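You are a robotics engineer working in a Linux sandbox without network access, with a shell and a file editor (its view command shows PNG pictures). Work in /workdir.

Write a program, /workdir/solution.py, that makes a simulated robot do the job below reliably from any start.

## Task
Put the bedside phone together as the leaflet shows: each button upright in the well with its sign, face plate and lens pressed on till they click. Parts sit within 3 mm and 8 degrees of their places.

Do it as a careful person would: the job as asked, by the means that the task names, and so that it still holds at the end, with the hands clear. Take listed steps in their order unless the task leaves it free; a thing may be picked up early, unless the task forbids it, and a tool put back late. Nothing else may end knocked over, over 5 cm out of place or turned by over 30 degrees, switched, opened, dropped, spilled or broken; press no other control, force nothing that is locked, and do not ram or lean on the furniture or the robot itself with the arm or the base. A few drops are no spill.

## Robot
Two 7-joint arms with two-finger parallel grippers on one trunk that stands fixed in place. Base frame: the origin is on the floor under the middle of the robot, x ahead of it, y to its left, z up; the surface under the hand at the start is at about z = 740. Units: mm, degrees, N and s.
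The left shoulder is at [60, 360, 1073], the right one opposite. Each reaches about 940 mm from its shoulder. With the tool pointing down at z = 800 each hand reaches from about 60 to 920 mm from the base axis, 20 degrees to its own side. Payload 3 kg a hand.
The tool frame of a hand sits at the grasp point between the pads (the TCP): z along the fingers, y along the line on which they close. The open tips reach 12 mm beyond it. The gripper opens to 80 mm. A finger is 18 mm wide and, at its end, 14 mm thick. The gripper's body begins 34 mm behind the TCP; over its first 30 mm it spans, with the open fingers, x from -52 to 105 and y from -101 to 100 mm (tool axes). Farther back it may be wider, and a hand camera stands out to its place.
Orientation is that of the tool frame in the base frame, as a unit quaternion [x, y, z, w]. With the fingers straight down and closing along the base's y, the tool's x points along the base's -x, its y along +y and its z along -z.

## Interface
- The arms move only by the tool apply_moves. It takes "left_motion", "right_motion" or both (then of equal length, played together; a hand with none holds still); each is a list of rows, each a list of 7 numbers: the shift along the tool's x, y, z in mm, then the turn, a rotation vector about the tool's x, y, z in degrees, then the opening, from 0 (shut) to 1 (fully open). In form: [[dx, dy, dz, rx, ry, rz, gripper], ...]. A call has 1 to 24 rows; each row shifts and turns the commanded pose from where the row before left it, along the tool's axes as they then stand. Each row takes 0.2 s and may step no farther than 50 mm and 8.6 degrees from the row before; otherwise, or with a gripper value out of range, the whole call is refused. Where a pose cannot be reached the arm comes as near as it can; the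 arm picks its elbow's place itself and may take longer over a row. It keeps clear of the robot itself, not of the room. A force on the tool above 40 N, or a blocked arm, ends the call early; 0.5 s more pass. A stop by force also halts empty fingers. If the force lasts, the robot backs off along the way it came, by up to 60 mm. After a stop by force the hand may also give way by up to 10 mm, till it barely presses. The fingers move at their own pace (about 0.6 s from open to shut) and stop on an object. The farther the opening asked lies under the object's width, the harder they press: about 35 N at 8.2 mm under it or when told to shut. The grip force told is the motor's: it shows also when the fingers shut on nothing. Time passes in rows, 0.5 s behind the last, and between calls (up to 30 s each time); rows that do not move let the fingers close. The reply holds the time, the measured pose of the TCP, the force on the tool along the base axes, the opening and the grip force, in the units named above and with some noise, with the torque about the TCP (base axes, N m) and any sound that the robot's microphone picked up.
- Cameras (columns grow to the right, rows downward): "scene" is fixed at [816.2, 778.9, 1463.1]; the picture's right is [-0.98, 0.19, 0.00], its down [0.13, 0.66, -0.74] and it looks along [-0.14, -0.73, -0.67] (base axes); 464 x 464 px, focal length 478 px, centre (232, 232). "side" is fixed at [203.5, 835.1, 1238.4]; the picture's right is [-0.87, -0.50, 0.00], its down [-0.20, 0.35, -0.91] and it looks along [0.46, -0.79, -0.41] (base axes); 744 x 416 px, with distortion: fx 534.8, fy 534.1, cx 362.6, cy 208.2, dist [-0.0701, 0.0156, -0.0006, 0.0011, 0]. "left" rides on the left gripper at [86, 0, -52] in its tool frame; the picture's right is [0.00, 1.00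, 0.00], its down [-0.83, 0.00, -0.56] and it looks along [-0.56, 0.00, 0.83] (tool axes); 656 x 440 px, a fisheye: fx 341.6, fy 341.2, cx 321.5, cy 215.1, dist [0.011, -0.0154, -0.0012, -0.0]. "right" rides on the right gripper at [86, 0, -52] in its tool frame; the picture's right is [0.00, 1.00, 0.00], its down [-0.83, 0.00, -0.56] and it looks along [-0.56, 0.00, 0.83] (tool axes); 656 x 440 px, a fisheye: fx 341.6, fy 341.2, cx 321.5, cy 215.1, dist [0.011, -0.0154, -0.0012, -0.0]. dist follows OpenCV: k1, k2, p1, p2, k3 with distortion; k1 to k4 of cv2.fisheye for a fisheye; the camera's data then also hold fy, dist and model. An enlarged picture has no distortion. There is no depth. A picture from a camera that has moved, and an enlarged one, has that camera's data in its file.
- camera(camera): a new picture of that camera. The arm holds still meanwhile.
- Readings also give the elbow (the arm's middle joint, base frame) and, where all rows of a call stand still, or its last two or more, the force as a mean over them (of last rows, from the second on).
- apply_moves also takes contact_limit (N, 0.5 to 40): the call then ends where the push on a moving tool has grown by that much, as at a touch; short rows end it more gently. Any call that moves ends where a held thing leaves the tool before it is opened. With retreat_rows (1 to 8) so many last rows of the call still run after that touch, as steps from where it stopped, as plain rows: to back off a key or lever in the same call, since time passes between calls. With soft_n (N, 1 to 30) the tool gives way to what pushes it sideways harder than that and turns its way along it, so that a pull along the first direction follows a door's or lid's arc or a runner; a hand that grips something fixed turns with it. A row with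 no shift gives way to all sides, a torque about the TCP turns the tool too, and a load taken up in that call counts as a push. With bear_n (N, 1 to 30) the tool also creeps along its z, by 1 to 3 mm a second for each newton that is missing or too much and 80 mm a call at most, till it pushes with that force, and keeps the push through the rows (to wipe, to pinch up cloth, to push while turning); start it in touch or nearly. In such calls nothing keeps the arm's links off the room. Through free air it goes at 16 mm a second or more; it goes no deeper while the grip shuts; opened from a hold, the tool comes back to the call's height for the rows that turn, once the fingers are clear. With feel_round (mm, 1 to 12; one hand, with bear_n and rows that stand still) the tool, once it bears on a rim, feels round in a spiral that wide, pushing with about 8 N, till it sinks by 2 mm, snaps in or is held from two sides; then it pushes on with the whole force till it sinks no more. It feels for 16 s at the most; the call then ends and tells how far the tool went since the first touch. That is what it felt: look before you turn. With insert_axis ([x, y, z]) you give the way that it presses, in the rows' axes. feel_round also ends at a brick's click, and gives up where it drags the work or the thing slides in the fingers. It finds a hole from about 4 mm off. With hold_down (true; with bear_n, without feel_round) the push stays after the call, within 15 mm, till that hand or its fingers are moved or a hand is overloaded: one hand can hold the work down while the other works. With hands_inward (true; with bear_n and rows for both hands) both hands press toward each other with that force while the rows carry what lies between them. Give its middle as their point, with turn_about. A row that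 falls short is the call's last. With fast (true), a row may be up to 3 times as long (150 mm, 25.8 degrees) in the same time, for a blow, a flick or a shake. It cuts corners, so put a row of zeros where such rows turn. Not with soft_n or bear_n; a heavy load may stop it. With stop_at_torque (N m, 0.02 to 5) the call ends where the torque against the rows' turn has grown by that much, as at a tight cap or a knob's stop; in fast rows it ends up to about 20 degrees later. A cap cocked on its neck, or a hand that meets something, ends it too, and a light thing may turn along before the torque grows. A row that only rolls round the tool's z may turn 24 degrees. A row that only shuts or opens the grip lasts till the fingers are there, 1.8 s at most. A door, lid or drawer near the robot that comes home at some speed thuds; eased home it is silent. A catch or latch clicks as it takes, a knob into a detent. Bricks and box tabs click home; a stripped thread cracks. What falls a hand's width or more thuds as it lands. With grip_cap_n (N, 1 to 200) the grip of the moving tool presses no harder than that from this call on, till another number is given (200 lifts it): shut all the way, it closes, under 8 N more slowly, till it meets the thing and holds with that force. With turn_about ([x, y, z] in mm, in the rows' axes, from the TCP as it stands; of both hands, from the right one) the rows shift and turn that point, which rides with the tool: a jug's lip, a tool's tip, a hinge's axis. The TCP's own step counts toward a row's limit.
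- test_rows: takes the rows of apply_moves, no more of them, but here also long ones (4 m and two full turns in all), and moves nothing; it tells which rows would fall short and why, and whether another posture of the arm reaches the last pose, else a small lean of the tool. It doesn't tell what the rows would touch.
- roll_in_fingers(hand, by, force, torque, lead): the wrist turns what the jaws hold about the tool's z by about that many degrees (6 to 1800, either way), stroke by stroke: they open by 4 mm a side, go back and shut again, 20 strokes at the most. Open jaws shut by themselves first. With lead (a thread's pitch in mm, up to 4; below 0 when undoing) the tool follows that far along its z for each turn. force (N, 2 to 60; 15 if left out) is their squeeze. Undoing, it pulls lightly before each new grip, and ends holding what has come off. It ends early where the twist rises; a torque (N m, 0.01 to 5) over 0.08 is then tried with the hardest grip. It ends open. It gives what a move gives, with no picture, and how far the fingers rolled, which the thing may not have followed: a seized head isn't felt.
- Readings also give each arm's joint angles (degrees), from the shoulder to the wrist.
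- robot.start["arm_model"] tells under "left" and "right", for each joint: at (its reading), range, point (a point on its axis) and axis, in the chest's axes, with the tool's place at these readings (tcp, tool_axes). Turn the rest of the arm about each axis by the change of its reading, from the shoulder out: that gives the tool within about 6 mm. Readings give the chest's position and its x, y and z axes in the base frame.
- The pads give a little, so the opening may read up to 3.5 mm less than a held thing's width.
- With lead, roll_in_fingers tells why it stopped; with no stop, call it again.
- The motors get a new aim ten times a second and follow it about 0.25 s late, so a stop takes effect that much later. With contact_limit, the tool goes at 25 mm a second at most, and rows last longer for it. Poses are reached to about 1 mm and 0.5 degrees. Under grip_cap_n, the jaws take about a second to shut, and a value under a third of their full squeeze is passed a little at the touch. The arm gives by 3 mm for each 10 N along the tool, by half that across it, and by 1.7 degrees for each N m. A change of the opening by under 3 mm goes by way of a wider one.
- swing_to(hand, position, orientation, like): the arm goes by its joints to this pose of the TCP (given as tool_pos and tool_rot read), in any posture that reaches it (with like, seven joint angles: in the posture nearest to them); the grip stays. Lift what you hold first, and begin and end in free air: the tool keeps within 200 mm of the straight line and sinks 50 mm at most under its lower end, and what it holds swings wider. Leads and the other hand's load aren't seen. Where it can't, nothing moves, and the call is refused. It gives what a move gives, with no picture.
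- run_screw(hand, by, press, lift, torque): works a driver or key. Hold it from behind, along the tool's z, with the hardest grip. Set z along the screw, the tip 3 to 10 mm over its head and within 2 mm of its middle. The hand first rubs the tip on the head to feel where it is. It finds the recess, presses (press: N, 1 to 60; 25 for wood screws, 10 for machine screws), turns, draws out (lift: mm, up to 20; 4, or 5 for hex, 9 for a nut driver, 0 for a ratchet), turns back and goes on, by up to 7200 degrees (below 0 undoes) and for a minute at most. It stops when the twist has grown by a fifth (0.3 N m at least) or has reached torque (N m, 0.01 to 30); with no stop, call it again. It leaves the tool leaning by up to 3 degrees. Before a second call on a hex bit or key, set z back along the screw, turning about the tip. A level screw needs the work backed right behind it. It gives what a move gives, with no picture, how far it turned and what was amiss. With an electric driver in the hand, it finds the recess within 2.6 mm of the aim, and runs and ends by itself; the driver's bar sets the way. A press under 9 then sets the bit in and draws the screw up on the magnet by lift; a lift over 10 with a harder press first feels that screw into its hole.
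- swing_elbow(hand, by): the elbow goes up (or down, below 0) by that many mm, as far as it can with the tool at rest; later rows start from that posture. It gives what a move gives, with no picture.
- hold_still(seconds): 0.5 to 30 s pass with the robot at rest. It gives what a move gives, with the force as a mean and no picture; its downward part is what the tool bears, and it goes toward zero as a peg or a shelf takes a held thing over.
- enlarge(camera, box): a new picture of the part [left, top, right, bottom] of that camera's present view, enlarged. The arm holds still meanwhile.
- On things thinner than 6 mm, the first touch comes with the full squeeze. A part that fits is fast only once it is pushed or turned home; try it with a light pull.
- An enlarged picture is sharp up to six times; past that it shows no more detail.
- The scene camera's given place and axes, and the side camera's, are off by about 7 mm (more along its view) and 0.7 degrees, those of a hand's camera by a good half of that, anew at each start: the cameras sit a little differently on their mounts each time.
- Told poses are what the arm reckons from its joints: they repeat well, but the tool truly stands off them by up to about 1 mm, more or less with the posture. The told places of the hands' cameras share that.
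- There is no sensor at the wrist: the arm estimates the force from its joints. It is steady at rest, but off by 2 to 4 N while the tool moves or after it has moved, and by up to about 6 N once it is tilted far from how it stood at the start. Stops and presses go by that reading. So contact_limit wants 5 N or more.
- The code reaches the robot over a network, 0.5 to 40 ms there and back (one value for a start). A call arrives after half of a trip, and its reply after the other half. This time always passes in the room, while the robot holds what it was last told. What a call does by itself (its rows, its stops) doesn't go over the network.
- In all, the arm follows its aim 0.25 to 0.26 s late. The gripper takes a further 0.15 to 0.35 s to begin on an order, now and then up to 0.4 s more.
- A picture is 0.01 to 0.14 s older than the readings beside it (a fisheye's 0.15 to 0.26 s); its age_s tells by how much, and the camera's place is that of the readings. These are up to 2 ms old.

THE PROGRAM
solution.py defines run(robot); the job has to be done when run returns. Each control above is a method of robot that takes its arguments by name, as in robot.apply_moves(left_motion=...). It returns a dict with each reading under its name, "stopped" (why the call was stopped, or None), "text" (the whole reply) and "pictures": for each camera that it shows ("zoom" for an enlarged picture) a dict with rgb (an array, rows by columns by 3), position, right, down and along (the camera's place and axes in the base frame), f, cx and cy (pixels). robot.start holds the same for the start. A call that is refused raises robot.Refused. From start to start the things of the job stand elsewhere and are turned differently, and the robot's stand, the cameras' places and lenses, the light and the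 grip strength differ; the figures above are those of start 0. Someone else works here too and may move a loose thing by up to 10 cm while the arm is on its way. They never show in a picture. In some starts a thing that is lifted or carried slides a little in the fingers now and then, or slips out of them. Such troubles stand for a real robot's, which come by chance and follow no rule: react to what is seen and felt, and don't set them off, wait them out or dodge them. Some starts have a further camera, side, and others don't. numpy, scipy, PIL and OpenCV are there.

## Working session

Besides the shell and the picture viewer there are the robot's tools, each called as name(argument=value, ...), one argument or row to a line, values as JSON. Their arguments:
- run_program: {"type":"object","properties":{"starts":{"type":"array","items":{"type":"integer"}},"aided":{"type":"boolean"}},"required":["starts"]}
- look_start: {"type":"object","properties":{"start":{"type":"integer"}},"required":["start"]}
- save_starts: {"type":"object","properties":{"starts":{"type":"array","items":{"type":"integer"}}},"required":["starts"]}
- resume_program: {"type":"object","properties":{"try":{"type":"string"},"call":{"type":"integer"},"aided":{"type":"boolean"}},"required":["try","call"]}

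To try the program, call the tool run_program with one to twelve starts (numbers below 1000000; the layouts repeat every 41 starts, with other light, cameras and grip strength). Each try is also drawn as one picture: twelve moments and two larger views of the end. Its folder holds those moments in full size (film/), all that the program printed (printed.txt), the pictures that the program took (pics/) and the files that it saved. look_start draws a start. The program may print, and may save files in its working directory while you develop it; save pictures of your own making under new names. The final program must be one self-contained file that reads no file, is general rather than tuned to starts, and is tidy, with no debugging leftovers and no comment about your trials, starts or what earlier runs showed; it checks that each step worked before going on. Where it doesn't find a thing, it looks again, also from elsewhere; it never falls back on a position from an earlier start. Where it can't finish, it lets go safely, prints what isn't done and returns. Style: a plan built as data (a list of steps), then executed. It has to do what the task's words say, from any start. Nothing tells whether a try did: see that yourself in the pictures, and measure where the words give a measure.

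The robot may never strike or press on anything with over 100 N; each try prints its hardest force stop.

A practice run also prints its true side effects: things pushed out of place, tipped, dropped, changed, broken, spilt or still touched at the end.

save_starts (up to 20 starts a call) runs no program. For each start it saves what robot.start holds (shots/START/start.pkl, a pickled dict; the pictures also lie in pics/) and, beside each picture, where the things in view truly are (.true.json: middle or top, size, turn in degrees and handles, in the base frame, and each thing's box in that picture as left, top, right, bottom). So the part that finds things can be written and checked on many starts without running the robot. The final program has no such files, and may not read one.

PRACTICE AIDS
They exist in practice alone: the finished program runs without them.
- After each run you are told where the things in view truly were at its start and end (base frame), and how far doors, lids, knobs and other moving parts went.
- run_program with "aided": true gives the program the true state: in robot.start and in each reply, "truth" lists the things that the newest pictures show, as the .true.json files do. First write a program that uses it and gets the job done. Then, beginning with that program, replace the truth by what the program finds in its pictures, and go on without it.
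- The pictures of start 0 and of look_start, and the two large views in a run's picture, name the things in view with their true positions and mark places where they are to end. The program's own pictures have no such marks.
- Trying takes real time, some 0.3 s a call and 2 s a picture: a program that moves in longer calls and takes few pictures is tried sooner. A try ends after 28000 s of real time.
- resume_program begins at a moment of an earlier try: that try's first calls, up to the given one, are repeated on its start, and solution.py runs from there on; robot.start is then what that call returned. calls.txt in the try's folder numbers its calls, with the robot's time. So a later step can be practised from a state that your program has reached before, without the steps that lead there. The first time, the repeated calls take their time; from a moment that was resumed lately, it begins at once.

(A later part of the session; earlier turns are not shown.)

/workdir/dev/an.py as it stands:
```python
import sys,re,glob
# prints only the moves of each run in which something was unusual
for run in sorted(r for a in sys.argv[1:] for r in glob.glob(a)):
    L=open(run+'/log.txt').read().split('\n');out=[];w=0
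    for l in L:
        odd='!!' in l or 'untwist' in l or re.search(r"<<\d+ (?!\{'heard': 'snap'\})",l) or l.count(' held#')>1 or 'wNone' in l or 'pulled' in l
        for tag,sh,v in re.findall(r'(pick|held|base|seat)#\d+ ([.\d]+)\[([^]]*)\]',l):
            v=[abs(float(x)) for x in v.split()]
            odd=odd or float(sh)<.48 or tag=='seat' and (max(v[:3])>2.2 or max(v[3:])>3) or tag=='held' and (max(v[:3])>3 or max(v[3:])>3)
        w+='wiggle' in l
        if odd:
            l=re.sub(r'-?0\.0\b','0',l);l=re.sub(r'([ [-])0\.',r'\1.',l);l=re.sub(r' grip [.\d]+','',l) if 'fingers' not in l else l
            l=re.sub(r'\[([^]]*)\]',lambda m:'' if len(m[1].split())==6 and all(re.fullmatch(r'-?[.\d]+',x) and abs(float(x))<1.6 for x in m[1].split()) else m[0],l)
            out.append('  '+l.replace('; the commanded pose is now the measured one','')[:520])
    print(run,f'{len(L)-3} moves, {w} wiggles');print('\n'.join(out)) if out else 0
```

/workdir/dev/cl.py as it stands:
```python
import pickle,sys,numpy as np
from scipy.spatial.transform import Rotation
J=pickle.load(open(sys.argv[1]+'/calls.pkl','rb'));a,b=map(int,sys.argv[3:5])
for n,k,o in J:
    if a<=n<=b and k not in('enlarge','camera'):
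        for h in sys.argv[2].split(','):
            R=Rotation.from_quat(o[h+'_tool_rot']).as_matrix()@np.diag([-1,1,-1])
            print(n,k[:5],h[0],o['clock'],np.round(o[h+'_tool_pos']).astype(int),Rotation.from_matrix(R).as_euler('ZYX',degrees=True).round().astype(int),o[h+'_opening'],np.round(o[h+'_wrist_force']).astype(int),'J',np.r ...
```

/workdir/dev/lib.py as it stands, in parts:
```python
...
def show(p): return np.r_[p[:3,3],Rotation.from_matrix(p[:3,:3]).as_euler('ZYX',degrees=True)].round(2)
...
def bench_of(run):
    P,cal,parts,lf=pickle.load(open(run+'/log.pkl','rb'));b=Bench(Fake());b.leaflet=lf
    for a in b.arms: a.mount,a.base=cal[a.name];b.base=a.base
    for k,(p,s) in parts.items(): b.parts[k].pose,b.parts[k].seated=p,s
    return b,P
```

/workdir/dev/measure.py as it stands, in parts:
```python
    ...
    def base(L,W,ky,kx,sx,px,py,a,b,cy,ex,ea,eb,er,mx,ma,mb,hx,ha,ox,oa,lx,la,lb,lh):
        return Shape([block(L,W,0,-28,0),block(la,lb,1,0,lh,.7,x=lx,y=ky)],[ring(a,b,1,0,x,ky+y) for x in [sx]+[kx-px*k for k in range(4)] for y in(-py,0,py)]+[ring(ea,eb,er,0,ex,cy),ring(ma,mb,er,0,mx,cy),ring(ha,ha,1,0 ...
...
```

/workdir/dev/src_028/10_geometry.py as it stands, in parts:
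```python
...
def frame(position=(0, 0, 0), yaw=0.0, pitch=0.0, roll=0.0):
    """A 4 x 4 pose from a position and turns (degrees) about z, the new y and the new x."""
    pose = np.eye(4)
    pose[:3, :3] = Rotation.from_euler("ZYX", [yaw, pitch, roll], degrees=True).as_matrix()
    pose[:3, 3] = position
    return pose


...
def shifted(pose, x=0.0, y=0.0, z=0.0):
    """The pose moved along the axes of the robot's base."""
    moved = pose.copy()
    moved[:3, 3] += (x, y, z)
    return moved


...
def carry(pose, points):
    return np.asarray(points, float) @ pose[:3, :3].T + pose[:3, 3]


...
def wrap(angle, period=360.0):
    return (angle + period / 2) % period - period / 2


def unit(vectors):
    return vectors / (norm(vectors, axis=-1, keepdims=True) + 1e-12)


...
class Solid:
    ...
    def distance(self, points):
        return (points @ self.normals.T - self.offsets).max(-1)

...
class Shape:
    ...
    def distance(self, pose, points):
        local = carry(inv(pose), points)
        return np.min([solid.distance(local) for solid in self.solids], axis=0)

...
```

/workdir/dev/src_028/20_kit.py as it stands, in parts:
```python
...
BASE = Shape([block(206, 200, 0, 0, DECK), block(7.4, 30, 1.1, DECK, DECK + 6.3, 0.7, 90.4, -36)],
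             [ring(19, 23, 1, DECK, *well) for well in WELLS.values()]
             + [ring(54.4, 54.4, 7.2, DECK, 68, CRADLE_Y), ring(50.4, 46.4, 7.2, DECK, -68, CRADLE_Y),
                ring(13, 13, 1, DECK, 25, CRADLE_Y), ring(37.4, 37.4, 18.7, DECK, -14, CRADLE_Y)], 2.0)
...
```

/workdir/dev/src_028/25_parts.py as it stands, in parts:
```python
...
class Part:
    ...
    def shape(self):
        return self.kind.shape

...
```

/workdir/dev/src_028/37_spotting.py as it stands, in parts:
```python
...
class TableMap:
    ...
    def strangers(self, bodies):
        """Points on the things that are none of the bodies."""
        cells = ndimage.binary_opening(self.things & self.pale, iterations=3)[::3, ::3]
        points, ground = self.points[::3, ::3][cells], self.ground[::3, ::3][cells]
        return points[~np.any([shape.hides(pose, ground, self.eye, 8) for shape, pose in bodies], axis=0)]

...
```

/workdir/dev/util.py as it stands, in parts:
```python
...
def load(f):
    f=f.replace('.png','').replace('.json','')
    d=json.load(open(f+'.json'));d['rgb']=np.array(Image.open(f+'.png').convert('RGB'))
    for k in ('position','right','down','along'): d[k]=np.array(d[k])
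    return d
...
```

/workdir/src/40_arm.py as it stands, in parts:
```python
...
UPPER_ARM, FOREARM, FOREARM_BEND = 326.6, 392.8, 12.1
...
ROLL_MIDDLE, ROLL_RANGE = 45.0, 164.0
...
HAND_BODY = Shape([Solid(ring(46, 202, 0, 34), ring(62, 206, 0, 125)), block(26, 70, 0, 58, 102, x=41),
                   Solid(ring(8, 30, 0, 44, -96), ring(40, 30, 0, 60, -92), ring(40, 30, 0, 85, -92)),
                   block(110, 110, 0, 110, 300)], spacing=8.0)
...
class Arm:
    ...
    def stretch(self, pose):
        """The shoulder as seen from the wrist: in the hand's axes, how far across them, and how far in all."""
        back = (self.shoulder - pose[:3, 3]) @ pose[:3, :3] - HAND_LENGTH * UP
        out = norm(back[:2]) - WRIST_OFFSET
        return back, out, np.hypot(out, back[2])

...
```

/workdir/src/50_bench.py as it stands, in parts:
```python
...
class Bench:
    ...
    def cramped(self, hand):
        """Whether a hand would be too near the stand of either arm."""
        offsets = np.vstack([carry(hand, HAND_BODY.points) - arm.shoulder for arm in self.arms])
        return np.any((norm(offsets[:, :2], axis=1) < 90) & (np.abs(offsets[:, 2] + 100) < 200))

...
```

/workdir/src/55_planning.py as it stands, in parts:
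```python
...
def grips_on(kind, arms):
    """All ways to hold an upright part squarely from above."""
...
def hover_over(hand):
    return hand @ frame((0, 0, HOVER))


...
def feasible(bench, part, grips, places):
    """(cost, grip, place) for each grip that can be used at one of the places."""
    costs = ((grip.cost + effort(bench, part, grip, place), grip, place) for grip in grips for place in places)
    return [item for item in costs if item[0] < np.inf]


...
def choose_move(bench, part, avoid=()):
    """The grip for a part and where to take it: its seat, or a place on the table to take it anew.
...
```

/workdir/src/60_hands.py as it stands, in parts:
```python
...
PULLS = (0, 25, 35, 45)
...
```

```bash
cd /workdir; cat dev/lib.py | head -40; cat > dev/g3.py <<'EOF'
from lib import *
b,P=bench_of('runs/028_start20');b.strangers=np.load('runs/028_start20/strangers.npy')
h=b.parts['handset'];h.seated=False;h.pose=frame((246,322,b.base[2,3]),-96)
arm=b.arms[0];print(arm.shoulder)
for g in grips_on(h.kind,[arm]):
    hand=h.pose@g.hand
    out=[]
    for pose in (hand,hover_over(hand)):
        back,o,span=arm.stretch(pose)
        corner = np.arccos((FOREARM ** 2 + span ** 2 - UPPER_ARM ** 2) / (2 * FOREARM * span))
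        bend = np.degrees(np.arctan2(o, back[2]) - corner) - FOREARM_BEND
        roll = wrap(np.degrees(np.arctan2(-back[1], -back[0])) - arm.side * ROLL_MIDDLE)
        sway = np.degrees(np.arcsin(abs(unit(np.cross(pose[:3, 3] - arm.shoulder, pose[:3, 2]))[2])))
        out+=[span,bend,roll,sway]
    print(show(hand).round().astype(int),np.round(out).astype(int),b.cramped(hand),b.cramped(hover_over(hand)),round(h.shape.distance(inv(g.hand), HAND_BODY.points).min()))
EOF
python dev/g3.py; python dev/cl.py runs/028_start20 left 335 350 | cut -c1-200; tail -n 12 runs/028_start20/log.txt | cut -c1-400
```

```text
import sys,glob,pickle,json,os
sys.path.insert(0,'/workdir/dev')
from util import sheet,load,C0
for f in sorted(glob.glob('/workdir/src/*.py')): exec(compile(open(f).read(),f,'exec'))
np.set_printoptions(suppress=True,linewidth=170,precision=2)
def draw(view,items,screens=(),gam=.55,flip=True,up=1):
    im=(255*(view.rgb/255.)**gam).astype(np.uint8)
    if up>1: im=cv2.resize(im,None,fx=up,fy=up,interpolation=cv2.INTER_CUBIC)
    for k,(shape,pose) in enumerate(items):
        p,_=shape.outline(pose,view,screens)
        for u,v in (view.project(carry(pose,p))+.5)*up-.5: cv2.circle(im,(int(u*16),int(v*16)),12,[(255,0,255),(0,255,0),(255,255,0)][k%3],-1,cv2.LINE_AA,4)
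    return im[::-1,::-1] if flip else im
def show(p): return np.r_[p[:3,3],Rotation.from_matrix(p[:3,:3]).as_euler('ZYX',degrees=True)].round(2)
NAMES=dict(zip('one two three four five six seven eight nine star zero hash'.split(),'123456789*0#'))
def truth(s):
    T={}
    for f in glob.glob(f'/workdir/shots/{s}/**/*.true.json',recursive=True):
        j=json.load(open(f));j=j if isinstance(j,list) else j['things']
        for t in j:
            w=t['name'].split()[0];T[NAMES.get(w,w)]=t
    return T
RUNS=[(s,f'runs/007_start{s}/log.pkl') for s in (2,10,14,15)]+[(s,f'runs/008_start{s}/log2.pkl') for s in (1,5,9,12,19)]
def LOG(*a): pass
class Fake:
    start=pickle.load(open('/workdir/shots/1/start.pkl','rb'))
def bench_of(run):
    P,cal,parts,lf=pickle.load(open(run+'/log.pkl','rb'));b=Bench(Fake());b.leaflet=lf
    for a in b.arms: a.mount,a.base=cal[a.name];b.base=a.base
    for k,(p,s) in parts.items(): b.parts[k].pose,b.parts[k].seated=p,s
    return b,P
[  60.   359.9 1073. ]
[246 318 776 -96   0   0] [136 -15  38   0 108  13  38   0] True True 29
[246 319 777 -96 -10   0] [136 -14  54  10 108  14  54  10] True True 24
[246 318 777 -96  10   0] [140  -9  24   9 118  17  24   9] True True 26
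[246 319 778 -96 -20   0] [141  -8  68  18 120  18  68  18] True True 15
[245 317 778 -96  20   0] [151   0  12  17 137  23  12  17] True False 22
[246 319 779 -96 -25   0] [146  -3  74  22 129  21  74  22] True True 9
[246 319 779 -96 -29   0] [151   1  78  24 138  24  78  24] True True 8
[245 317 779 -96  30   0] [168  11   3  22 166  30   3  22] False False 16
[246 320 779 -96 -32   0] [156   4  81  25 146  25  81  25] True True 7
[245 316 779 -96  38   0] [187  19  -2  25 193  35  -2  25] False False 11
[245 316 779 -96  46   0] [210  27  -5  27 222  41  -5  27] False False 0
[245 316 778 -96  54   0] [234  35  -8  29 252  48  -8  29] False False -4
[246 318 776  84   0   0] [ 136  -15 -142    0  108   13 -142    0] True True 29
[246 318 777  84 -10   0] [ 140   -9 -156    9  118   17 -156    9] True True 26
[246 319 777  84  10   0] [ 136  -14 -126   10  108   14 -126   10] True True 26
[245 317 778  84 -20   0] [ 151    0 -168   17  137   23 -168   17] True False 20
[246 319 778  84  20   0] [ 141   -8 -112   18  120   18 -112   18] True True 22
[245 317 779  84 -25   0] [ 159    5 -173   20  151   26 -173   20] True False 15
[245 317 779  84 -29   0] [ 166   10 -176   22  163   29 -176   22] False False 12
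[246 320 779  84  30   0] [ 152    2 -101   24  141   24 -101   24] True True 16
[245 316 779  84 -32   0] [ 173   13 -178   23  172   31 -178   23] False False 12
[246 320 779  84  38   0] [167  10 -94  28 164  29 -94  28] True True 11
[246 320 779  84  46   0] [186  18 -89  30 190  35 -89  30] True False -1
[246 320 778  84  54   0] [208  27 -85  31 220  41 -85  31] True False -4
335 apply l 527.7 [620 540 999] [0 0 0] 79.7 [ 2 -2  1] J [ 40  22 -62 114  24  57 -34] E [ 226  317 1351]
336 apply l 529.2 [620 540 999] [0 0 0] 79.7 [ 1 -1  1] J [ 40  22 -62 114  24  57 -34] E [ 226  317 1351]
337 apply l 533.3 [620 540 999] [0 0 0] 79.7 [ 2 -1  1] J [ 40  22 -62 114  24  57 -34] E [ 226  317 1351]
339 apply l 535.4 [620 540 999] [0 0 0] 79.7 [ 1 -1  1] J [ 40  22 -62 114  24  57 -34] E [ 226  317 1351]
340 apply l 538.5 [620 540 999] [0 0 0] 79.7 [ 1 -1  1] J [ 40  22 -62 114  24  57 -34] E [ 226  317 1351]
341 apply l 540.2 [620 540 999] [0 0 0] 79.7 [ 1 -1  1] J [ 40  22 -62 114  24  57 -34] E [ 226  317 1351]
342 apply l 542.6 [620 540 999] [0 0 0] 79.7 [0 0 0] J [ 40  22 -62 114  24  57 -34] E [ 226  317 1351]
344 apply l 546.7 [ 620  540 1000] [0 0 0] 79.7 [ 0 -2  2] J [ 40  22 -62 114  23  57 -34] E [ 226  317 1351]
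345 apply l 552.0 [ 484 -163  834] [173   0   0] 30.6 [1 0 1] J [  61   40  -12   97   10   44 -143] E [ 202  136 1263]
346 apply l 553.4 [ 478 -193  823] [165   0   0] 30.6 [ 2 -1  0] J [  61   44   -9   92    9   45 -147] E [ 208  124 1244]
348 apply l 554.8 [ 478 -193  796] [165   0   0] 30.6 [ 0 -1  0] J [  60   47   -8   91    9   43 -147] E [ 214  118 1230]
349 apply l 557.1 [ 478 -193  768] [164   0   0] 30.6 [ 0 -1  1] J [  60   50   -8   90   10   41 -148] E [ 217  110 1213]
350 apply l 558.7 [ 478 -193  768] [164   0   0] 17.8 [ 0 -1  3] J [  60   50   -8   90   10   41 -148] E [ 217  110 1213]
9 @321 l [-90 20] w15 pick#47 0.26[10.3 -5.3 -1.4 0.0 0.0 -6.2] !! it isn't where it was rebase 0.63 n:9.73
9 @330 r [0 10] w19 pick#48 0.91[-2.2 0.7 1.4 0.0 0.0 0.5] grip 18.20 held#49 0.80[-0.9 0.5 0.6 -0.2 -0.5 0.0] base#50 0.72[0.1 0.3 0.1 0.0 -0.1 0.0] down 0 [-0.0 0.3 0.5] seat#51 0.85[0.7 0.6 -0.1 0.2 -0.2 0.0]
8 @343 l [0 0] w19 pick#52 0.87[0.4 -0.4 -1.4 0.0 0.0 -0.2] grip 17.80 held#53 0.85[0.2 0.5 -0.6 -0.1 -0.7 -0.0] base#54 0.67[-0.1 -0.3 0.5 0.0 0.0 -0.0] down 5.50 [-0.3 -0.1 4.9] seat#55 0.84[0.5 -0.1 0.0 -0.1 -0.2 0.6]
* @358 l [-90 10] w15 untwist False pick#56 0.90[-0.4 0.5 -1.4 0.0 0.0 -0.1] grip 13.90 held#57 0.83[0.0 -1.6 -1.7 -0.7 0.5 -0.0] base#58 0.65[0.7 0.3 0.8 0.0 -0.0 -0.7] down 4.25 [0.0 -0.1 4.2] seat#59 0.84[-0.0 -0.3 0.1 0.1 -0.0 -0.2]
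# @373 r [90 20] w15 pick#60 0.90[-0.7 -1.4 0.0 0.0 0.0 -0.1] grip 13.70 held#61 0.85[-1.1 0.3 0.5 0.4 -0.1 0.2] base#62 0.56[-0.3 -0.3 0.3 -0.0 0.0 -0.2] down 7.50 [0.2 0.0 8.8] wiggle [0.0 -0.1 7.7] seat#63 0.88[0.1 0.2 0.2 0.0 0.1 -0.1]
0 @388 r [90 10] w15 pick#64 0.89[-1.1 -1.9 0.0 0.0 0.0 -0.1] grip 13.90 held#65 0.83[-1.2 -0.0 0.1 0.0 -0.1 0.1] base#66 0.56[-0.3 -0.4 0.2 -0.0 0.0 -0.1] down 6.75 [0.3 -0.1 6.1] seat#67 0.90[0.0 -0.2 0.1 0.2 0.0 0.1] seat#68 0.87[0.8 0.1 0.2 -0.1 -0.0 -0.0] seat#69 0.86[0.4 -0.0 0.3 -0.1 -0.0 1.0] seat#70 0.88[0.8 0.3 0.3 -0.2 -0.1 0.1] seat#71 0.92[0.7 -0.1 0.1 0.0 -0.3 0.1] seat#72 0.90[0.3 0
face plate @430 r [90 0] w16 pick#83 0.76[-1.6 -1.6 0.0 0.0 0.0 -0.0] grip 15.10 held#84 0.61[-1.1 -0.3 -0.3 0.4 -0.5 0.0] base#85 0.81[0.1 -0.6 -0.6 0.2 -0.0 0.0] down 6 [-0.2 0.0 5.5] seat#86 0.65[0.3 -0.3 1.3 0.4 -0.0 0.0] <<445 {'heard': 'snap'}>> press [-0.1 0.0 -1.0]
lens @447 r [0 10] w37.8 pick#87 0.90[-1.6 0.7 1.4 0.0 0.0 0.3] grip 37.10 held#88 0.82[0.2 0.2 -0.2 -0.1 -1.2 0.1] base#89 0.64[0.0 0.0 0.1 -0.0 -0.0 -0.0] down 0 [0.5 0.1 0.2] seat#90 0.88[0.5 -0.2 0.8 0.1 -0.5 -0.1] <<462 {'heard': 'snap'}>> press [0.4 0.5 -0.2]
sounder @464 l [0 20] w36 pick#91 0.81[1.6 -1.3 0.0 0.0 0.0 1.7] grip 34.60 held#92 0.81[-0.6 0.0 0.8 0.7 0.6 -0.0] base#93 0.75[0.5 -0.5 0.3 0.1 0.1 -0.1] down 0 [0.6 -0.1 0.3] seat#94 0.81[0.8 -0.3 0.5 -0.1 -0.0 -0.1]
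plunger @477 l [-0 20] w12 pick#95 0.88[0.2 -0.8 -1.4 0.0 0.0 0.2] grip 11.20 held#96 0.90[0.9 -0.1 1.2 0.5 -2.0 -0.2] base#97 0.80[-0.3 -1.1 0.2 0.0 -0.0 -0.2] down 0 [-0.2 -0.2 1.0] seat#98 0.90[-0.8 -0.8 0.5 0.2 0.3 0.0] seat#99 0.87[0.4 0.5 0.5 0.1 -0.0 -0.2] seat#100 0.88[0.3 -0.3 0.3 -0.2 0.1 -0.3]
handset @493 l [-150 53] wNone STAGE[-165 -195] pick#101 0.71[1.3 0.4 0.0 0.0 0.0 -0.2] grip 38.90 down 0 [0.9 -0.9 1.9] <<504 {'left hand out of reach, approached as far as the arm can': 'row 6 (row 6: the arm would meet the other arm; short by 11.0 mm and 0.0 degrees)'}>> <<505 {'left hand out of reach, approached as far as the arm can': 'row 2 (row 2: the arm would meet the other arm; short by 
end @509
```

```bash
cd /workdir; cat > dev/g3.py <<'EOF'
from lib import *
import time
b,P=bench_of('runs/028_start20');b.strangers=np.load('runs/028_start20/strangers.npy')
b.on_table=lambda p:(np.asarray(p)[:,0]>205).all()
for name,x,y,yaw in(('handset',246,322,-96),('handset',246,322,80),('handset',246,-340,-110),('5',235,322,-96),('lens',235,322,-96),('lens',235,-340,-70)):
    h=b.parts[name];was=h.seated;h.seated=False
    h.pose=frame((x,y,b.base[2,3]),yaw);t=time.time()
    try: g,pl=choose_move(b,h);r=f'{g.arm.name[0]}{show(g.hand).round().astype(int)} {show(b.base@pl).round()}'
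    except Setback: r=f'NONE({y},{yaw})'
    print(name,r,round(time.time()-t));h.seated=was
    if not was: h.pose=None
EOF
python dev/g3.py
```

```text
handset l[  5   1  35  -4   9 -22] [ 310. -175.  741. -135.    0.    0.] 2
handset l[   6   -1   37 -167  -29  -25] [ 310. -175.  741.  -45.    0.    0.] 1
handset r[  2   0  38 180  38   0] [ 310. -175.  741. -135.    0.    0.] 1
5 l[ 0  2 28 90 38  0] [ 295. -145.  741. -135.    0.    0.] 3
lens l[ 0  2 18 90 38  0] [ 295. -145.  741.  180.    0.    0.] 2
lens r[ 2  0 18  0 54  0] [ 295. -145.  741.    0.    0.    0.] 2
```

run_program(
  starts=[20,26,27,28,29,30,31,32],
)

```text
start 20: the program ran to its end; ended at 689 s after 382 calls; force stops 0; side effects: none; picture: runs/032_start20/film.png
truly, at the start (base frame, mm): one button middle [290.0, -156.0, 751.0], turned 135.0 degrees; two button middle [390.0, -186.0, 751.0], turned 148.0 degrees; three button middle [387.0, -279.0, 751.0], turned -152.0 degrees; four button middle [312.0, 78.0, 751.0], turned -111.0 degrees; five button middle [650.0, -260.0, 751.0], turned 12.0 degrees; six button middle [464.0, -314.0, 751.0], turned -104.0 degrees; seven button middle [503.0, -119.0, 751.0], turned 123.0 degrees; eight button middle [477.0, -194.0, 751.0], turned 75.0 degrees; nine button middle [262.0, 62.0, 751.0], turned -17.0 degrees; star button middle [248.0, -114.0, 751.0], turned 176.0 degrees; zero button middle [517.0, -261.0, 751.0], turned -138.0 degrees; hash button middle [288.0, -243.0, 751.0], turned 29.0 degrees; red service button middle [430.0, -135.0, 751.0], turned -89.0 degrees; green service button middle [341.0, -309.0, 751.0], turned 148.0 degrees; blue service button middle [561.0, -345.0, 751.0], turned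 -125.0 degrees; hook plunger middle [302.0, 149.0, 752.0], turned -114.0 degrees
truly, at the end (base frame, mm): one button middle [473.0, 12.0, 771.0], turned -90.0 degrees; two button middle [474.0, -16.0, 771.0], turned -90.0 degrees; three button middle [473.0, -43.0, 771.0], turned -90.0 degrees; four button middle [449.0, 12.0, 771.0], turned -89.0 degrees; five button middle [449.0, -16.0, 771.0], turned -90.0 degrees; six button middle [449.0, -43.0, 771.0], turned -90.0 degrees; seven button middle [426.0, 12.0, 771.0], turned -90.0 degrees; eight button middle [425.0, -16.0, 771.0], turned -89.0 degrees; nine button middle [425.0, -44.0, 771.0], turned -90.0 degrees; star button middle [401.0, 12.0, 771.0], turned 90.0 degrees; zero button middle [401.0, -15.0, 771.0], turned -90.0 degrees; hash button middle [401.0, -44.0, 771.0], turned 90.0 degrees; red service button middle [533.0, 12.0, 771.0], turned -89.0 degrees; green service button middle [533.0, -16.0, 771.0], turned -90.0 degrees; blue service button middle [533.0, -44.0, 771.0], turned -90.0 degrees; hook plunger middle [500.0, 84.0, 770.0], turned -90.0 degrees

start 26: the program ran to its end; ended at 635 s after 379 calls; force stops 0; side effects: none; picture: runs/032_start26/film.png
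truly, at the start (base frame, mm): one button middle [697.0, -265.0, 751.0], turned -117.0 degrees; two button middle [516.0, -343.0, 751.0], turned -99.0 degrees; three button middle [789.0, -236.0, 751.0], turned -175.0 degrees; four button middle [540.0, -211.0, 751.0], turned -119.0 degrees; five button middle [620.0, -234.0, 751.0], turned -112.0 degrees; six button middle [747.0, -309.0, 751.0], turned 142.0 degrees; seven button middle [509.0, -52.0, 751.0], turned 145.0 degrees; eight button middle [652.0, -279.0, 751.0], turned 78.0 degrees; nine button middle [445.0, -111.0, 751.0], turned 163.0 degrees; star button middle [615.0, -140.0, 751.0], turned -138.0 degrees; zero button middle [661.0, -151.0, 751.0], turned 162.0 degrees; hash button middle [452.0, -239.0, 751.0], turned 28.0 degrees; red service button middle [512.0, 39.0, 751.0], turned -120.0 degrees; green service button middle [569.0, 194.0, 751.0], turned 97.0 degrees; blue service button middle [637.0, -426.0, 751.0], turned 157.0 degrees; hook plunger middle [519.0, 153.0, 752.0], turned 52.0 degrees
truly, at the end (base frame, mm): one button middle [673.0, 12.0, 771.0], turned -90.0 degrees; two button middle [673.0, -15.0, 771.0], turned -90.0 degrees; three button middle [673.0, -44.0, 771.0], turned -89.0 degrees; four button middle [649.0, 12.0, 771.0], turned -90.0 degrees; five button middle [649.0, -16.0, 771.0], turned -90.0 degrees; six button middle [649.0, -43.0, 771.0], turned -90.0 degrees; seven button middle [625.0, 13.0, 771.0], turned -90.0 degrees; eight button middle [625.0, -16.0, 771.0], turned -90.0 degrees; nine button middle [625.0, -44.0, 771.0], turned -90.0 degrees; star button middle [601.0, 12.0, 771.0], turned -90.0 degrees; zero button middle [601.0, -16.0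, 771.0], turned -90.0 degrees; hash button middle [602.0, -44.0, 771.0], turned 90.0 degrees; red service button middle [733.0, 12.0, 771.0], turned 89.0 degrees; green service button middle [733.0, -16.0, 771.0], turned 90.0 degrees; blue service button middle [733.0, -43.0, 771.0], turned 90.0 degrees; hook plunger middle [700.0, 85.0, 770.0], turned 90.0 degrees
put button 7 in its well: it isn't where it was

start 27: the program ran to its end; ended at 122 s after 89 calls; force stops 0; side effects: none; picture: runs/032_start27/film.png
truly, at the start (base frame, mm): one button middle [779.0, -315.0, 751.0], turned -100.0 degrees; two button middle [676.0, 88.0, 751.0], turned -9.0 degrees; three button middle [693.0, -228.0, 751.0], turned 102.0 degrees; four button middle [871.0, -300.0, 751.0], turned -167.0 degrees; five button middle [777.0, -58.0, 751.0], turned 174.0 degrees; six button middle [887.0, -202.0, 751.0], turned 147.0 degrees; seven button middle [625.0, -134.0, 751.0], turned 26.0 degrees; eight button middle [651.0, -271.0, 751.0], turned 95.0 degrees; nine button middle [713.0, 220.0, 751.0], turned 172.0 degrees; star button middle [630.0, -30.0, 751.0], turned 37.0 degrees; zero button middle [815.0, -139.0, 751.0], turned 13.0 degrees; hash button middle [715.0, -166.0, 751.0], turned -3.0 degrees; red service button middle [626.0, 156.0, 751.0], turned -137.0 degrees; green service button middle [823.0, -185.0, 751.0], turned 97.0 degrees; blue service button middle [678.0, -94.0, 751.0], turned 76.0 degrees; hook plunger middle [779.0, -96.0, 752.0], turned -90.0 degrees
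truly, at the end (base frame, mm): one button middle [779.0, -315.0, 751.0], turned -100.0 degrees; two button middle [615.0, 72.0, 751.0], turned 44.0 degrees; three button middle [693.0, -228.0, 751.0], turned 102.0 degrees; four button middle [871.0, -300.0, 751.0], turned -167.0 degrees; five button middle [777.0, -58.0, 751.0], turned 174.0 degrees; six button middle [887.0, -202.0, 751.0], turned 147.0 degrees; seven button middle [625.0, -134.0, 751.0], turned 26.0 degrees; eight button middle [651.0, -271.0, 751.0], turned 95.0 degrees; nine button middle [713.0, 220.0, 751.0], turned 172.0 degrees; star button middle [630.0, -30.0, 751.0], turned 37.0 degrees; zero button middle [815.0, -139.0, 751.0], turned 13.0 degrees; hash button middle [715.0, -166.0, 751.0], turned -3.0 degrees; red service button middle [626.0, 156.0, 751.0], turned -137.0 degrees; green service button middle [823.0, -185.0, 751.0], turned 97.0 degrees; blue service button middle [678.0, -94.0, 751.0], turned 76.0 degrees; hook plunger middle [779.0, -96.0, 752.0], turned -90.0 degrees
bring the base within reach: no hand can take it there
bring the base within reach: no hand can take it there
bring the base within reach: no hand can take it there
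bring the base within reach: no hand can take it there
not done: bring the base within reach
not done: put button red in its well
not done: put button blue in its well
not done: put button green in its well
not done: put button 1 in its well
not done: put button 3 in its well
not done: put button 2 in its well
not done: put button 4 in its well
not done: put button 6 in its well
not done: put button 5 in its well
not done: put button 7 in its well
not done: put button 9 in its well
not done: put button 8 in its well
not done: put button * in its well
not done: put button # in its well
not done: put button 0 in its well
not done: check the buttons
not done: lay the face plate on
not done: press the face plate till it clicks
not done: set the lens on
not done: press the lens till it clicks
not done: put the sounder in
not done: put the plunger in
not done: check the sounder and the plunger
not done: lay the handset in its cradle
not done: check the finished phone

start 28: the program ran to its end; ended at 618 s after 366 calls; force stops 0; side effects: none; picture: runs/032_start28/film.png
truly, at the start (base frame, mm): one button middle [431.0, -95.0, 751.0], turned 80.0 degrees; two button middle [778.0, -189.0, 751.0], turned -60.0 degrees; three button middle [798.0, -106.0, 751.0], turned 172.0 degrees; four button middle [456.0, -235.0, 751.0], turned -47.0 degrees; five button middle [616.0, -279.0, 751.0], turned 9.0 degrees; six button middle [515.0, -207.0, 751.0], turned -65.0 degrees; seven button middle [531.0, 3.0, 751.0], turned 113.0 degrees; eight button middle [541.0, -156.0, 751.0], turned 142.0 degrees; nine button middle [577.0, -341.0, 751.0], turned -76.0 degrees; star button middle [603.0, -176.0, 751.0], turned 82.0 degrees; zero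 button middle [504.0, -354.0, 751.0], turned -38.0 degrees; hash button middle [547.0, -54.0, 751.0], turned 4.0 degrees; red service button middle [793.0, -266.0, 751.0], turned -129.0 degrees; green service button middle [686.0, -223.0, 751.0], turned -26.0 degrees; blue service button middle [754.0, -136.0, 751.0], turned 10.0 degrees; hook plunger middle [476.0, -13.0, 752.0], turned 13.0 degrees
truly, at the end (base frame, mm): one button middle [673.0, 13.0, 771.0], turned -89.0 degrees; two button middle [673.0, -16.0, 771.0], turned -90.0 degrees; three button middle [673.0, -44.0, 771.0], turned -90.0 degrees; four button middle [649.0, 13.0, 771.0], turned -90.0 degrees; five button middle [649.0, -15.0, 771.0], turned -91.0 degrees; six button middle [649.0, -43.0, 771.0], turned -90.0 degrees; seven button middle [625.0, 12.0, 771.0], turned -90.0 degrees; eight button middle [625.0, -15.0, 771.0], turned -90.0 degrees; nine button middle [625.0, -44.0, 771.0], turned -90.0 degrees; star button middle [601.0, 13.0, 771.0], turned -90.0 degrees; zero button middle [601.0, -16.0, 771.0], turned -90.0 degrees; hash button middle [601.0, -43.0, 771.0], turned -90.0 degrees; red service button middle [733.0, 12.0, 771.0], turned -90.0 degrees; green service button middle [733.0, -16.0, 771.0], turned -90.0 degrees; blue service button middle [733.0, -43.0, 771.0], turned 90.0 degrees; hook plunger middle [700.0, 84.0, 770.0], turned 0.0 degrees

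start 29: the program ran to its end; ended at 658 s after 387 calls; force stops 0; side effects: none; picture: runs/032_start29/film.png
truly, at the start (base frame, mm): one button middle [595.0, -137.0, 751.0], turned 58.0 degrees; two button middle [846.0, -422.0, 751.0], turned -36.0 degrees; three button middle [811.0, -338.0, 751.0], turned -16.0 degrees; four button middle [720.0, -363.0, 751.0], turned -42.0 degrees; five button middle [525.0, -8.0, 751.0], turned -134.0 degrees; six button middle [591.0, 10.0, 751.0], turned -56.0 degrees; seven button middle [800.0, -122.0, 751.0], turned -130.0 degrees; eight button middle [728.0, -245.0, 751.0], turned -79.0 degrees; nine button middle [580.0, -182.0, 751.0], turned -117.0 degrees; star button middle [846.0, -274.0, 751.0], turned -29.0 degrees; zero button middle [590.0, -323.0, 751.0], turned 172.0 degrees; hash button middle [532.0, -303.0, 751.0], turned -40.0 degrees; red service button middle [644.0, -171.0, 751.0], turned -61.0 degrees; green service button middle [816.0, -205.0, 751.0], turned 48.0 degrees; blue service button middle [648.0, -278.0, 751.0], turned -24.0 degrees; hook plunger middle [533.0, -109.0, 752.0], turned -121.0 degrees
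truly, at the end (base frame, mm): one button middle [723.0, 13.0, 771.0], turned -90.0 degrees; two button middle [723.0, -15.0, 771.0], turned -91.0 degrees; three button middle [723.0, -44.0, 771.0], turned -90.0 degrees; four button middle [699.0, 13.0, 771.0], turned -90.0 degrees; five button middle [699.0, -16.0, 771.0], turned -90.0 degrees; six button middle [699.0, -44.0, 771.0], turned -90.0 degrees; seven button middle [675.0, 12.0, 771.0], turned -90.0 degrees; eight button middle [675.0, -16.0, 771.0], turned -90.0 degrees; nine button middle [675.0, -44.0, 771.0], turned -90.0 degrees; star button middle [651.0, 12.0, 771.0], turned -90.0 degrees; zero button middle [651.0, -16.0, 771.0], turned -90.0 degrees; hash button middle [651.0, -44.0, 771.0], turned -90.0 degrees; red service button middle [783.0, 12.0, 771.0], turned 90.0 degrees; green service button middle [783.0, -16.0, 771.0], turned 90.0 degrees; blue service button middle [783.0, -43.0, 771.0], turned 90.0 degrees; hook plunger middle [750.0, 84.0, 770.0], turned -180.0 degrees
put button 8 in its well: it isn't where it was
put button 8 in its well: stopped in row 16 (right hand): the held thing left the tool; the commanded pose is now the measured one

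start 30: the program ran to its end; ended at 856 s after 476 calls; force stops 0; side effects: none; picture: runs/032_start30/film.png
truly, at the start (base frame, mm): one button middle [578.0, -148.0, 751.0], turned 150.0 degrees; two button middle [552.0, -25.0, 751.0], turned 62.0 degrees; three button middle [766.0, -238.0, 751.0], turned -94.0 degrees; four button middle [581.0, 77.0, 751.0], turned -152.0 degrees; five button middle [685.0, -113.0, 751.0], turned 101.0 degrees; six button middle [707.0, -363.0, 751.0], turned -109.0 degrees; seven button middle [625.0, -224.0, 751.0], turned 38.0 degrees; eight button middle [840.0, -73.0, 751.0], turned 19.0 degrees; nine button middle [696.0, -278.0, 751.0], turned 50.0 degrees; star button middle [755.0, -289.0, 751.0], turned 155.0 degrees; zero button middle [627.0, -79.0, 751.0], turned 35.0 degrees; hash button middle [722.0, -189.0, 751.0], turned 75.0 degrees; red service button middle [775.0, -176.0, 751.0], turned 50.0 degrees; green service button middle [743.0, -118.0, 751.0], turned -3.0 degrees; blue service button middle [629.0, 45.0, 751.0], turned 98.0 degrees; hook plunger middle [540.0, 337.0, 752.0], turned 168.0 degrees
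truly, at the end (base frame, mm): one button middle [773.0, 62.0, 771.0], turned -89.0 degrees; two button middle [773.0, 35.0, 771.0], turned -90.0 degrees; three button middle [772.0, 6.0, 771.0], turned -90.0 degrees; four button middle [749.0, 62.0, 771.0], turned -90.0 degrees; five button middle [749.0, 34.0, 771.0], turned -90.0 degrees; six button middle [749.0, 6.0, 771.0], turned -90.0 degrees; seven button middle [724.0, 62.0, 771.0], turned -90.0 degrees; eight button middle [725.0, 35.0, 771.0], turned -90.0 degrees; nine button middle [725.0, 6.0, 771.0], turned -90.0 degrees; star button middle [700.0, 62.0, 771.0], turned -90.0 degrees; zero button middle [701.0, 35.0, 771.0], turned -90.0 degrees; hash button middle [701.0, 6.0, 771.0], turned -90.0 degrees; red service button middle [833.0, 63.0, 771.0], turned -89.0 degrees; green service button middle [833.0, 34.0, 771.0], turned 90.0 degrees; blue service button middle [833.0, 6.0, 771.0], turned -89.0 degrees; hook plunger middle [800.0, 135.0, 770.0], turned 0.0 degrees
put button 1 in its well: it isn't where it was

start 31: the program ran to its end; ended at 665 s after 383 calls; force stops 0; side effects: none; picture: runs/032_start31/film.png
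truly, at the start (base frame, mm): one button middle [723.0, 33.0, 751.0], turned 140.0 degrees; two button middle [752.0, -106.0, 751.0], turned -133.0 degrees; three button middle [448.0, -92.0, 751.0], turned -110.0 degrees; four button middle [485.0, 12.0, 751.0], turned -38.0 degrees; five button middle [649.0, -124.0, 751.0], turned -180.0 degrees; six button middle [549.0, -183.0, 751.0], turned -145.0 degrees; seven button middle [687.0, -204.0, 751.0], turned 35.0 degrees; eight button middle [539.0, -119.0, 751.0], turned -126.0 degrees; nine button middle [679.0, -4.0, 751.0], turned 122.0 degrees; star button middle [591.0, 0.0, 751.0], turned -18.0 degrees; zero button middle [481.0, -39.0, 751.0], turned -97.0 degrees; hash button middle [737.0, -210.0, 751.0], turned -59.0 degrees; red service button middle [457.0, -140.0, 751.0], turned -127.0 degrees; green service button middle [599.0, -126.0, 751.0], turned 163.0 degrees; blue service button middle [501.0, -174.0, 751.0], turned -148.0 degrees; hook plunger middle [535.0, -31.0, 752.0], turned 179.0 degrees
truly, at the end (base frame, mm): one button middle [673.0, 162.0, 771.0], turned -90.0 degrees; two button middle [673.0, 135.0, 771.0], turned -90.0 degrees; three button middle [673.0, 107.0, 771.0], turned -90.0 degrees; four button middle [649.0, 162.0, 771.0], turned -89.0 degrees; five button middle [649.0, 134.0, 771.0], turned -89.0 degrees; six button middle [649.0, 106.0, 771.0], turned -90.0 degrees; seven button middle [625.0, 162.0, 771.0], turned -90.0 degrees; eight button middle [625.0, 134.0, 771.0], turned -90.0 degrees; nine button middle [625.0, 107.0, 771.0], turned -90.0 degrees; star button middle [601.0, 163.0, 771.0], turned -90.0 degrees; zero button middle [601.0, 135.0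, 771.0], turned -90.0 degrees; hash button middle [601.0, 106.0, 771.0], turned 90.0 degrees; red service button middle [733.0, 162.0, 771.0], turned 90.0 degrees; green service button middle [733.0, 135.0, 771.0], turned -90.0 degrees; blue service button middle [733.0, 107.0, 771.0], turned 90.0 degrees; hook plunger middle [700.0, 234.0, 770.0], turned 89.0 degrees
put button 2 in its well: the fingers didn't get it

start 32: the program ran to its end; ended at 635 s after 376 calls; force stops 0; side effects: none; picture: runs/032_start32/film.png
truly, at the start (base frame, mm): one button middle [702.0, -334.0, 751.0], turned 75.0 degrees; two button middle [500.0, -396.0, 751.0], turned -145.0 degrees; three button middle [498.0, -109.0, 751.0], turned 118.0 degrees; four button middle [725.0, -201.0, 751.0], turned 151.0 degrees; five button middle [570.0, -207.0, 751.0], turned -40.0 degrees; six button middle [754.0, -272.0, 751.0], turned 7.0 degrees; seven button middle [497.0, 146.0, 751.0], turned -114.0 degrees; eight button middle [495.0, -65.0, 751.0], turned -128.0 degrees; nine button middle [635.0, -118.0, 751.0], turned -138.0 degrees; star button middle [506.0, -264.0, 751.0], turned 117.0 degrees; zero button middle [713.0, -128.0, 751.0], turned -43.0 degrees; hash button middle [709.0, -269.0, 751.0], turned 17.0 degrees; red service button middle [452.0, -243.0, 751.0], turned 157.0 degrees; green service button middle [476.0, 1.0, 751.0], turned -105.0 degrees; blue service button middle [768.0, -143.0, 751.0], turned 160.0 degrees; hook plunger middle [588.0, -128.0, 752.0], turned 75.0 degrees
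truly, at the end (base frame, mm): one button middle [673.0, 13.0, 771.0], turned -90.0 degrees; two button middle [673.0, -15.0, 771.0], turned -90.0 degrees; three button middle [673.0, -44.0, 771.0], turned -90.0 degrees; four button middle [649.0, 12.0, 771.0], turned -90.0 degrees; five button middle [650.0, -16.0, 771.0], turned -90.0 degrees; six button middle [650.0, -44.0, 771.0], turned -90.0 degrees; seven button middle [625.0, 12.0, 771.0], turned -90.0 degrees; eight button middle [625.0, -16.0, 771.0], turned -90.0 degrees; nine button middle [625.0, -44.0, 771.0], turned -90.0 degrees; star button middle [601.0, 13.0, 771.0], turned 90.0 degrees; zero button middle [601.0, -16.0, 771.0], turned -90.0 degrees; hash button middle [601.0, -44.0, 771.0], turned -90.0 degrees; red service button middle [733.0, 13.0, 771.0], turned 90.0 degrees; green service button middle [733.0, -16.0, 771.0], turned 91.0 degrees; blue service button middle [733.0, -44.0, 771.0], turned -90.0 degrees; hook plunger middle [700.0, 84.0, 770.0], turned 0.0 degrees
```

```bash
cd /workdir; cp -r src dev/src_032; cat runs/032_start27/log.txt | cut -c1-900; python dev/an.py 'runs/032_*' | cut -c1-420; cat dev/last.py; python dev/last.py 'runs/032*'
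```

```text
 cal 4 0.49 [825.5 71.3 738.8] cal 4 0.50 [824.7 70.4 741.1] leaflet 0.79 [164.4 29.8 -0.4] large 0.74 0.45 0.60 0.36 n:*.76 n:2.70 n:plunger.73 n:blue.75 n:red.62 n:9.62 n:5.65 n:0.67 n:lens.66 large 0.76 0.56 0.76 0.60 n:sounder.60 n:3.72 n:8.60 n:7.70 n:1.67 n:green.59 n:#.71 n:6.69 n:4.65 n:green.66 n:sounder.91 pull 35
2 @70 l [-45 0] w19 STAGE[-210 0] pick#0 0.88[-0.2 -0.4 -2.4 0.0 0.0 -0.1] grip 18.10 held#1 0.86[-1.1 -0.6 1.2 -0.5 -0.1 -0.3] down 0 [0.2 -0.1 1.1] seat#2 0.83[0.1 -0.6 0.0 0.0 0.0 -0.8] !! no hand can take it there rebase 0.85 pull 35 !! no hand can take it there rebase 0.85 pull 35 !! no hand can take it there rebase 0.85 pull 35 !! no hand can take it there
end @89
runs/032_start20 21 moves, 1 wiggles
  handset @347 l [-103 28] wNone STAGE[-165 -195] pick#93 .64 down 0 [-.4 -.3 .3] large .50 .63 .62 .50
  handset @362 l [0 10] w38 pick#94 .76 held#95 .71[0 -.1 -6.1 .1 -.2 .1] base#96 .58 down 0 [.3 .1 .5] seat#97 .67 seat#98 .68 seat#99 .92 seat#100 .68
runs/032_start26 22 moves, 0 wiggles
  7 @178 r [180 10] w19 pick#36 .36[-.7 -5.6 0 0 0 -1.5] !! it isn't where it was rebase .58 n:7.65
  face plate @291 l [5 0] wNone STAGE[42 179] pick#76 .76[-.5 3.1 -.1 0 0 .3] pulled [-39.4 -3.4 .1] large .80 .42 .70 .41
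runs/032_start27 1 moves, 0 wiggles
  2 @70 l [-45 0] w19 STAGE[-210 0] pick#0 .88[-.2 -.4 -2.4 0 0 -.1] held#1 .86 down 0 [.2 -.1 1.1] seat#2 .83 !! no hand can take it there rebase .85 pull 35 !! no hand can take it there rebase .85 pull 35 !! no hand can take it there rebase .85 pull 35 !! no hand can take it there
runs/032_start28 20 moves, 0 wiggles
  lens @304 l [180 10] w37.8 pick#79 .87 held#80 .78 base#81 .42 <<314 {'heard': 'snap'}>> down 0 [-.2 -.1 .6] seat#82 .76
runs/032_start29 22 moves, 1 wiggles
  8 @203 r [0 0] w19 pick#44 .39[9.7 6.7 0 0 0 -.6] !! it isn't where it was rebase .64 n:8.67
  8 @213 r [0 0] w19 pick#45 .89 <<219 stopped in row 16 (right hand): the held thing left the tool>> !! stopped in row 16 (right hand): the held thing left the tool rebase .64 n:8.67
  face plate @305 l [-90 -10] w16 pick#77 .77[-2.0 -1.6 -1.5 0 0 .1] held#78 .74[-.7 .2 -4.8 .3 -.3 .1] base#79 .81 down 6 [-.3 -.4 5.7] seat#80 .64[.1 -.3 2.1 .2 .3 -.1] <<321 {'heard': 'snap'}>> press [.3 .1 0]
runs/032_start30 26 moves, 3 wiggles
  1 @123 l [-90 0] w15 pick#15 .30[-1.0 -10 .6 0 0 .3] !! it isn't where it was rebase .77 n:1.75
  lens @371 l [180 30] w37.8 pick#89 .80 held#90 .73 base#91 .47[1.0 2.3 -.3 0 -.1 0] follow [-1.0 -2.3 0] down 0 [.8 -.6 6.6] wiggle [.9 -.6 6.5] wiggle [.2 -1.1 4.3] seat#92 .58[.9 2.1 .5 -.1 .7 1.2] seat#93 .37[.7 -2.0 .5 0 -.1 -.1] fallen#94 .66[91 -38 41] lean 10
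  lens @400 l [-91 40] wNone STAGE[-180 -75] pick#95 .93 down 0 [0 -.1 -.1] n:lens.87
  lens @414 l [180 30] w37.8 pick#96 .81 held#97 .81 base#98 .46 down 0 [-.3 .4 1.0] <<424 {'heard': 'snap'}>> seat#99 .89
runs/032_start31 21 moves, 1 wiggles
  2 @131 r [90 -10] w15 pick#20 .86 grip .00 !! the fingers didn't get it rebase .65 n:2.65
  lens @321 l [180 10] w37.8 pick#80 .84[.4 -1.7 0 0 0 -.1] held#81 .83 base#82 .44 <<331 {'heard': 'snap'}>> down 0 [0 .4 .2] seat#83 .80
runs/032_start32 20 moves, 2 wiggles
import sys,glob,cv2
sys.path.insert(0,'dev')
from util import sheet
R=sorted(r for a in sys.argv[1:] for r in glob.glob(a))
sheet([cv2.resize(cv2.imread(sorted(glob.glob(r+'/pics/*.png'))[-1])[::-1,::-1,::-1],(492,330)) for r in R],min(3,len(R)),'pics/a.png',R)
```

View /workdir/runs/032_start27/film.png

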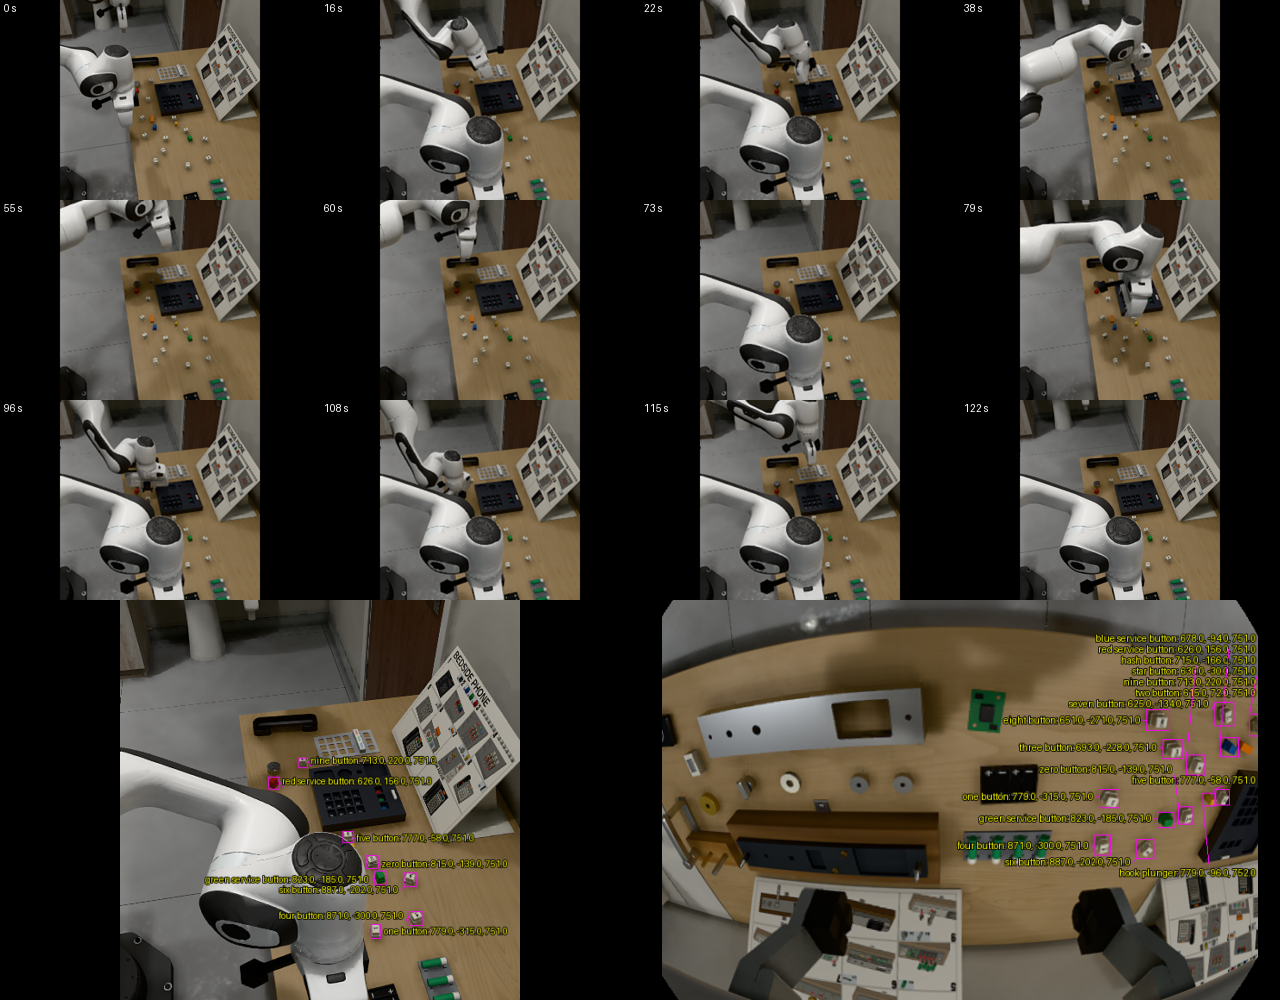

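```bash
cd /workdir; cat > dev/g4.py <<'EOF'
from lib import *
b,P=bench_of('runs/032_start27');b.strangers=np.load('runs/032_start27/strangers.npy')
for n,p in b.parts.items():
    d=[BASE.distance(q,carry(p.pose,p.shape.points)).min() for q in (b.base,shifted(b.base,x=-35))]
    here=inv(b.base)@p.pose
    print(n,show(p.pose)[[0,1,3]],np.round(d),len(feasible(b,p,grips_on(p.kind,b.arms),[here])), [len(feasible(b,p,grips_on(p.kind,b.arms),[shifted(frame(p.seat),x=3-pull)])) for pull in PULLS])
EOF
python dev/g4.py
```

```text
red [625.34 156.22 132.69] [83. 48.] 100 [7, 14, 14, 17]
blue [678.19 -93.76 165.72] [51. 51.] 71 [0, 14, 18, 24]
green [ 822.14 -184.34    7.22] [143. 143.] 45 [2, 12, 18, 23]
1 [ 778.8  -314.7    -9.53] [273. 273.] 52 [31, 48, 49, 54]
3 [ 692.45 -227.39 -168.31] [185. 185.] 61 [28, 52, 54, 55]
2 [615.86  72.33 133.98] [92. 57.] 110 [29, 42, 56, 58]
4 [ 871.4  -299.1   -77.16] [259. 259.] 12 [48, 56, 60, 68]
6 [ 887.4  -201.4  -122.46] [159. 159.] 16 [52, 60, 66, 66]
5 [777.14 -57.5  -95.9 ] [18. 18.] 14 [42, 58, 62, 68]
7 [ 624.82 -133.57  116.5 ] [91. 91.] 109 [54, 67, 66, 74]
9 [712.38 220.67 -98.01] [40. 40.] 51 [60, 66, 68, 72]
8 [ 651.25 -270.81 -175.2 ] [229. 229.] 66 [58, 68, 74, 76]
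* [629.58 -29.25 127.12] [79. 44.] 108 [68, 73, 72, 78]
# [ 714.99 -165.43   87.26] [126. 126.] 67 [66, 78, 80, 80]
0 [ 815.39 -139.33  102.94] [99. 99.] 42 [68, 75, 72, 78]
face plate [846.16 278.58   1.74] [56. 56.] 0 [0, 0, 3, 4]
lens [675.67 -38.75 169.86] [36.  1.] 21 [0, 1, 1, 2]
sounder [634.22 209.43  13.67] [69. 35.] 114 [60, 76, 84, 86]
plunger [779.37 -96.22   0.95] [61. 61.] 19 [7, 16, 21, 23]
handset [690.21 379.49 175.38] [181. 181.] 12 [8, 10, 9, 10]
```

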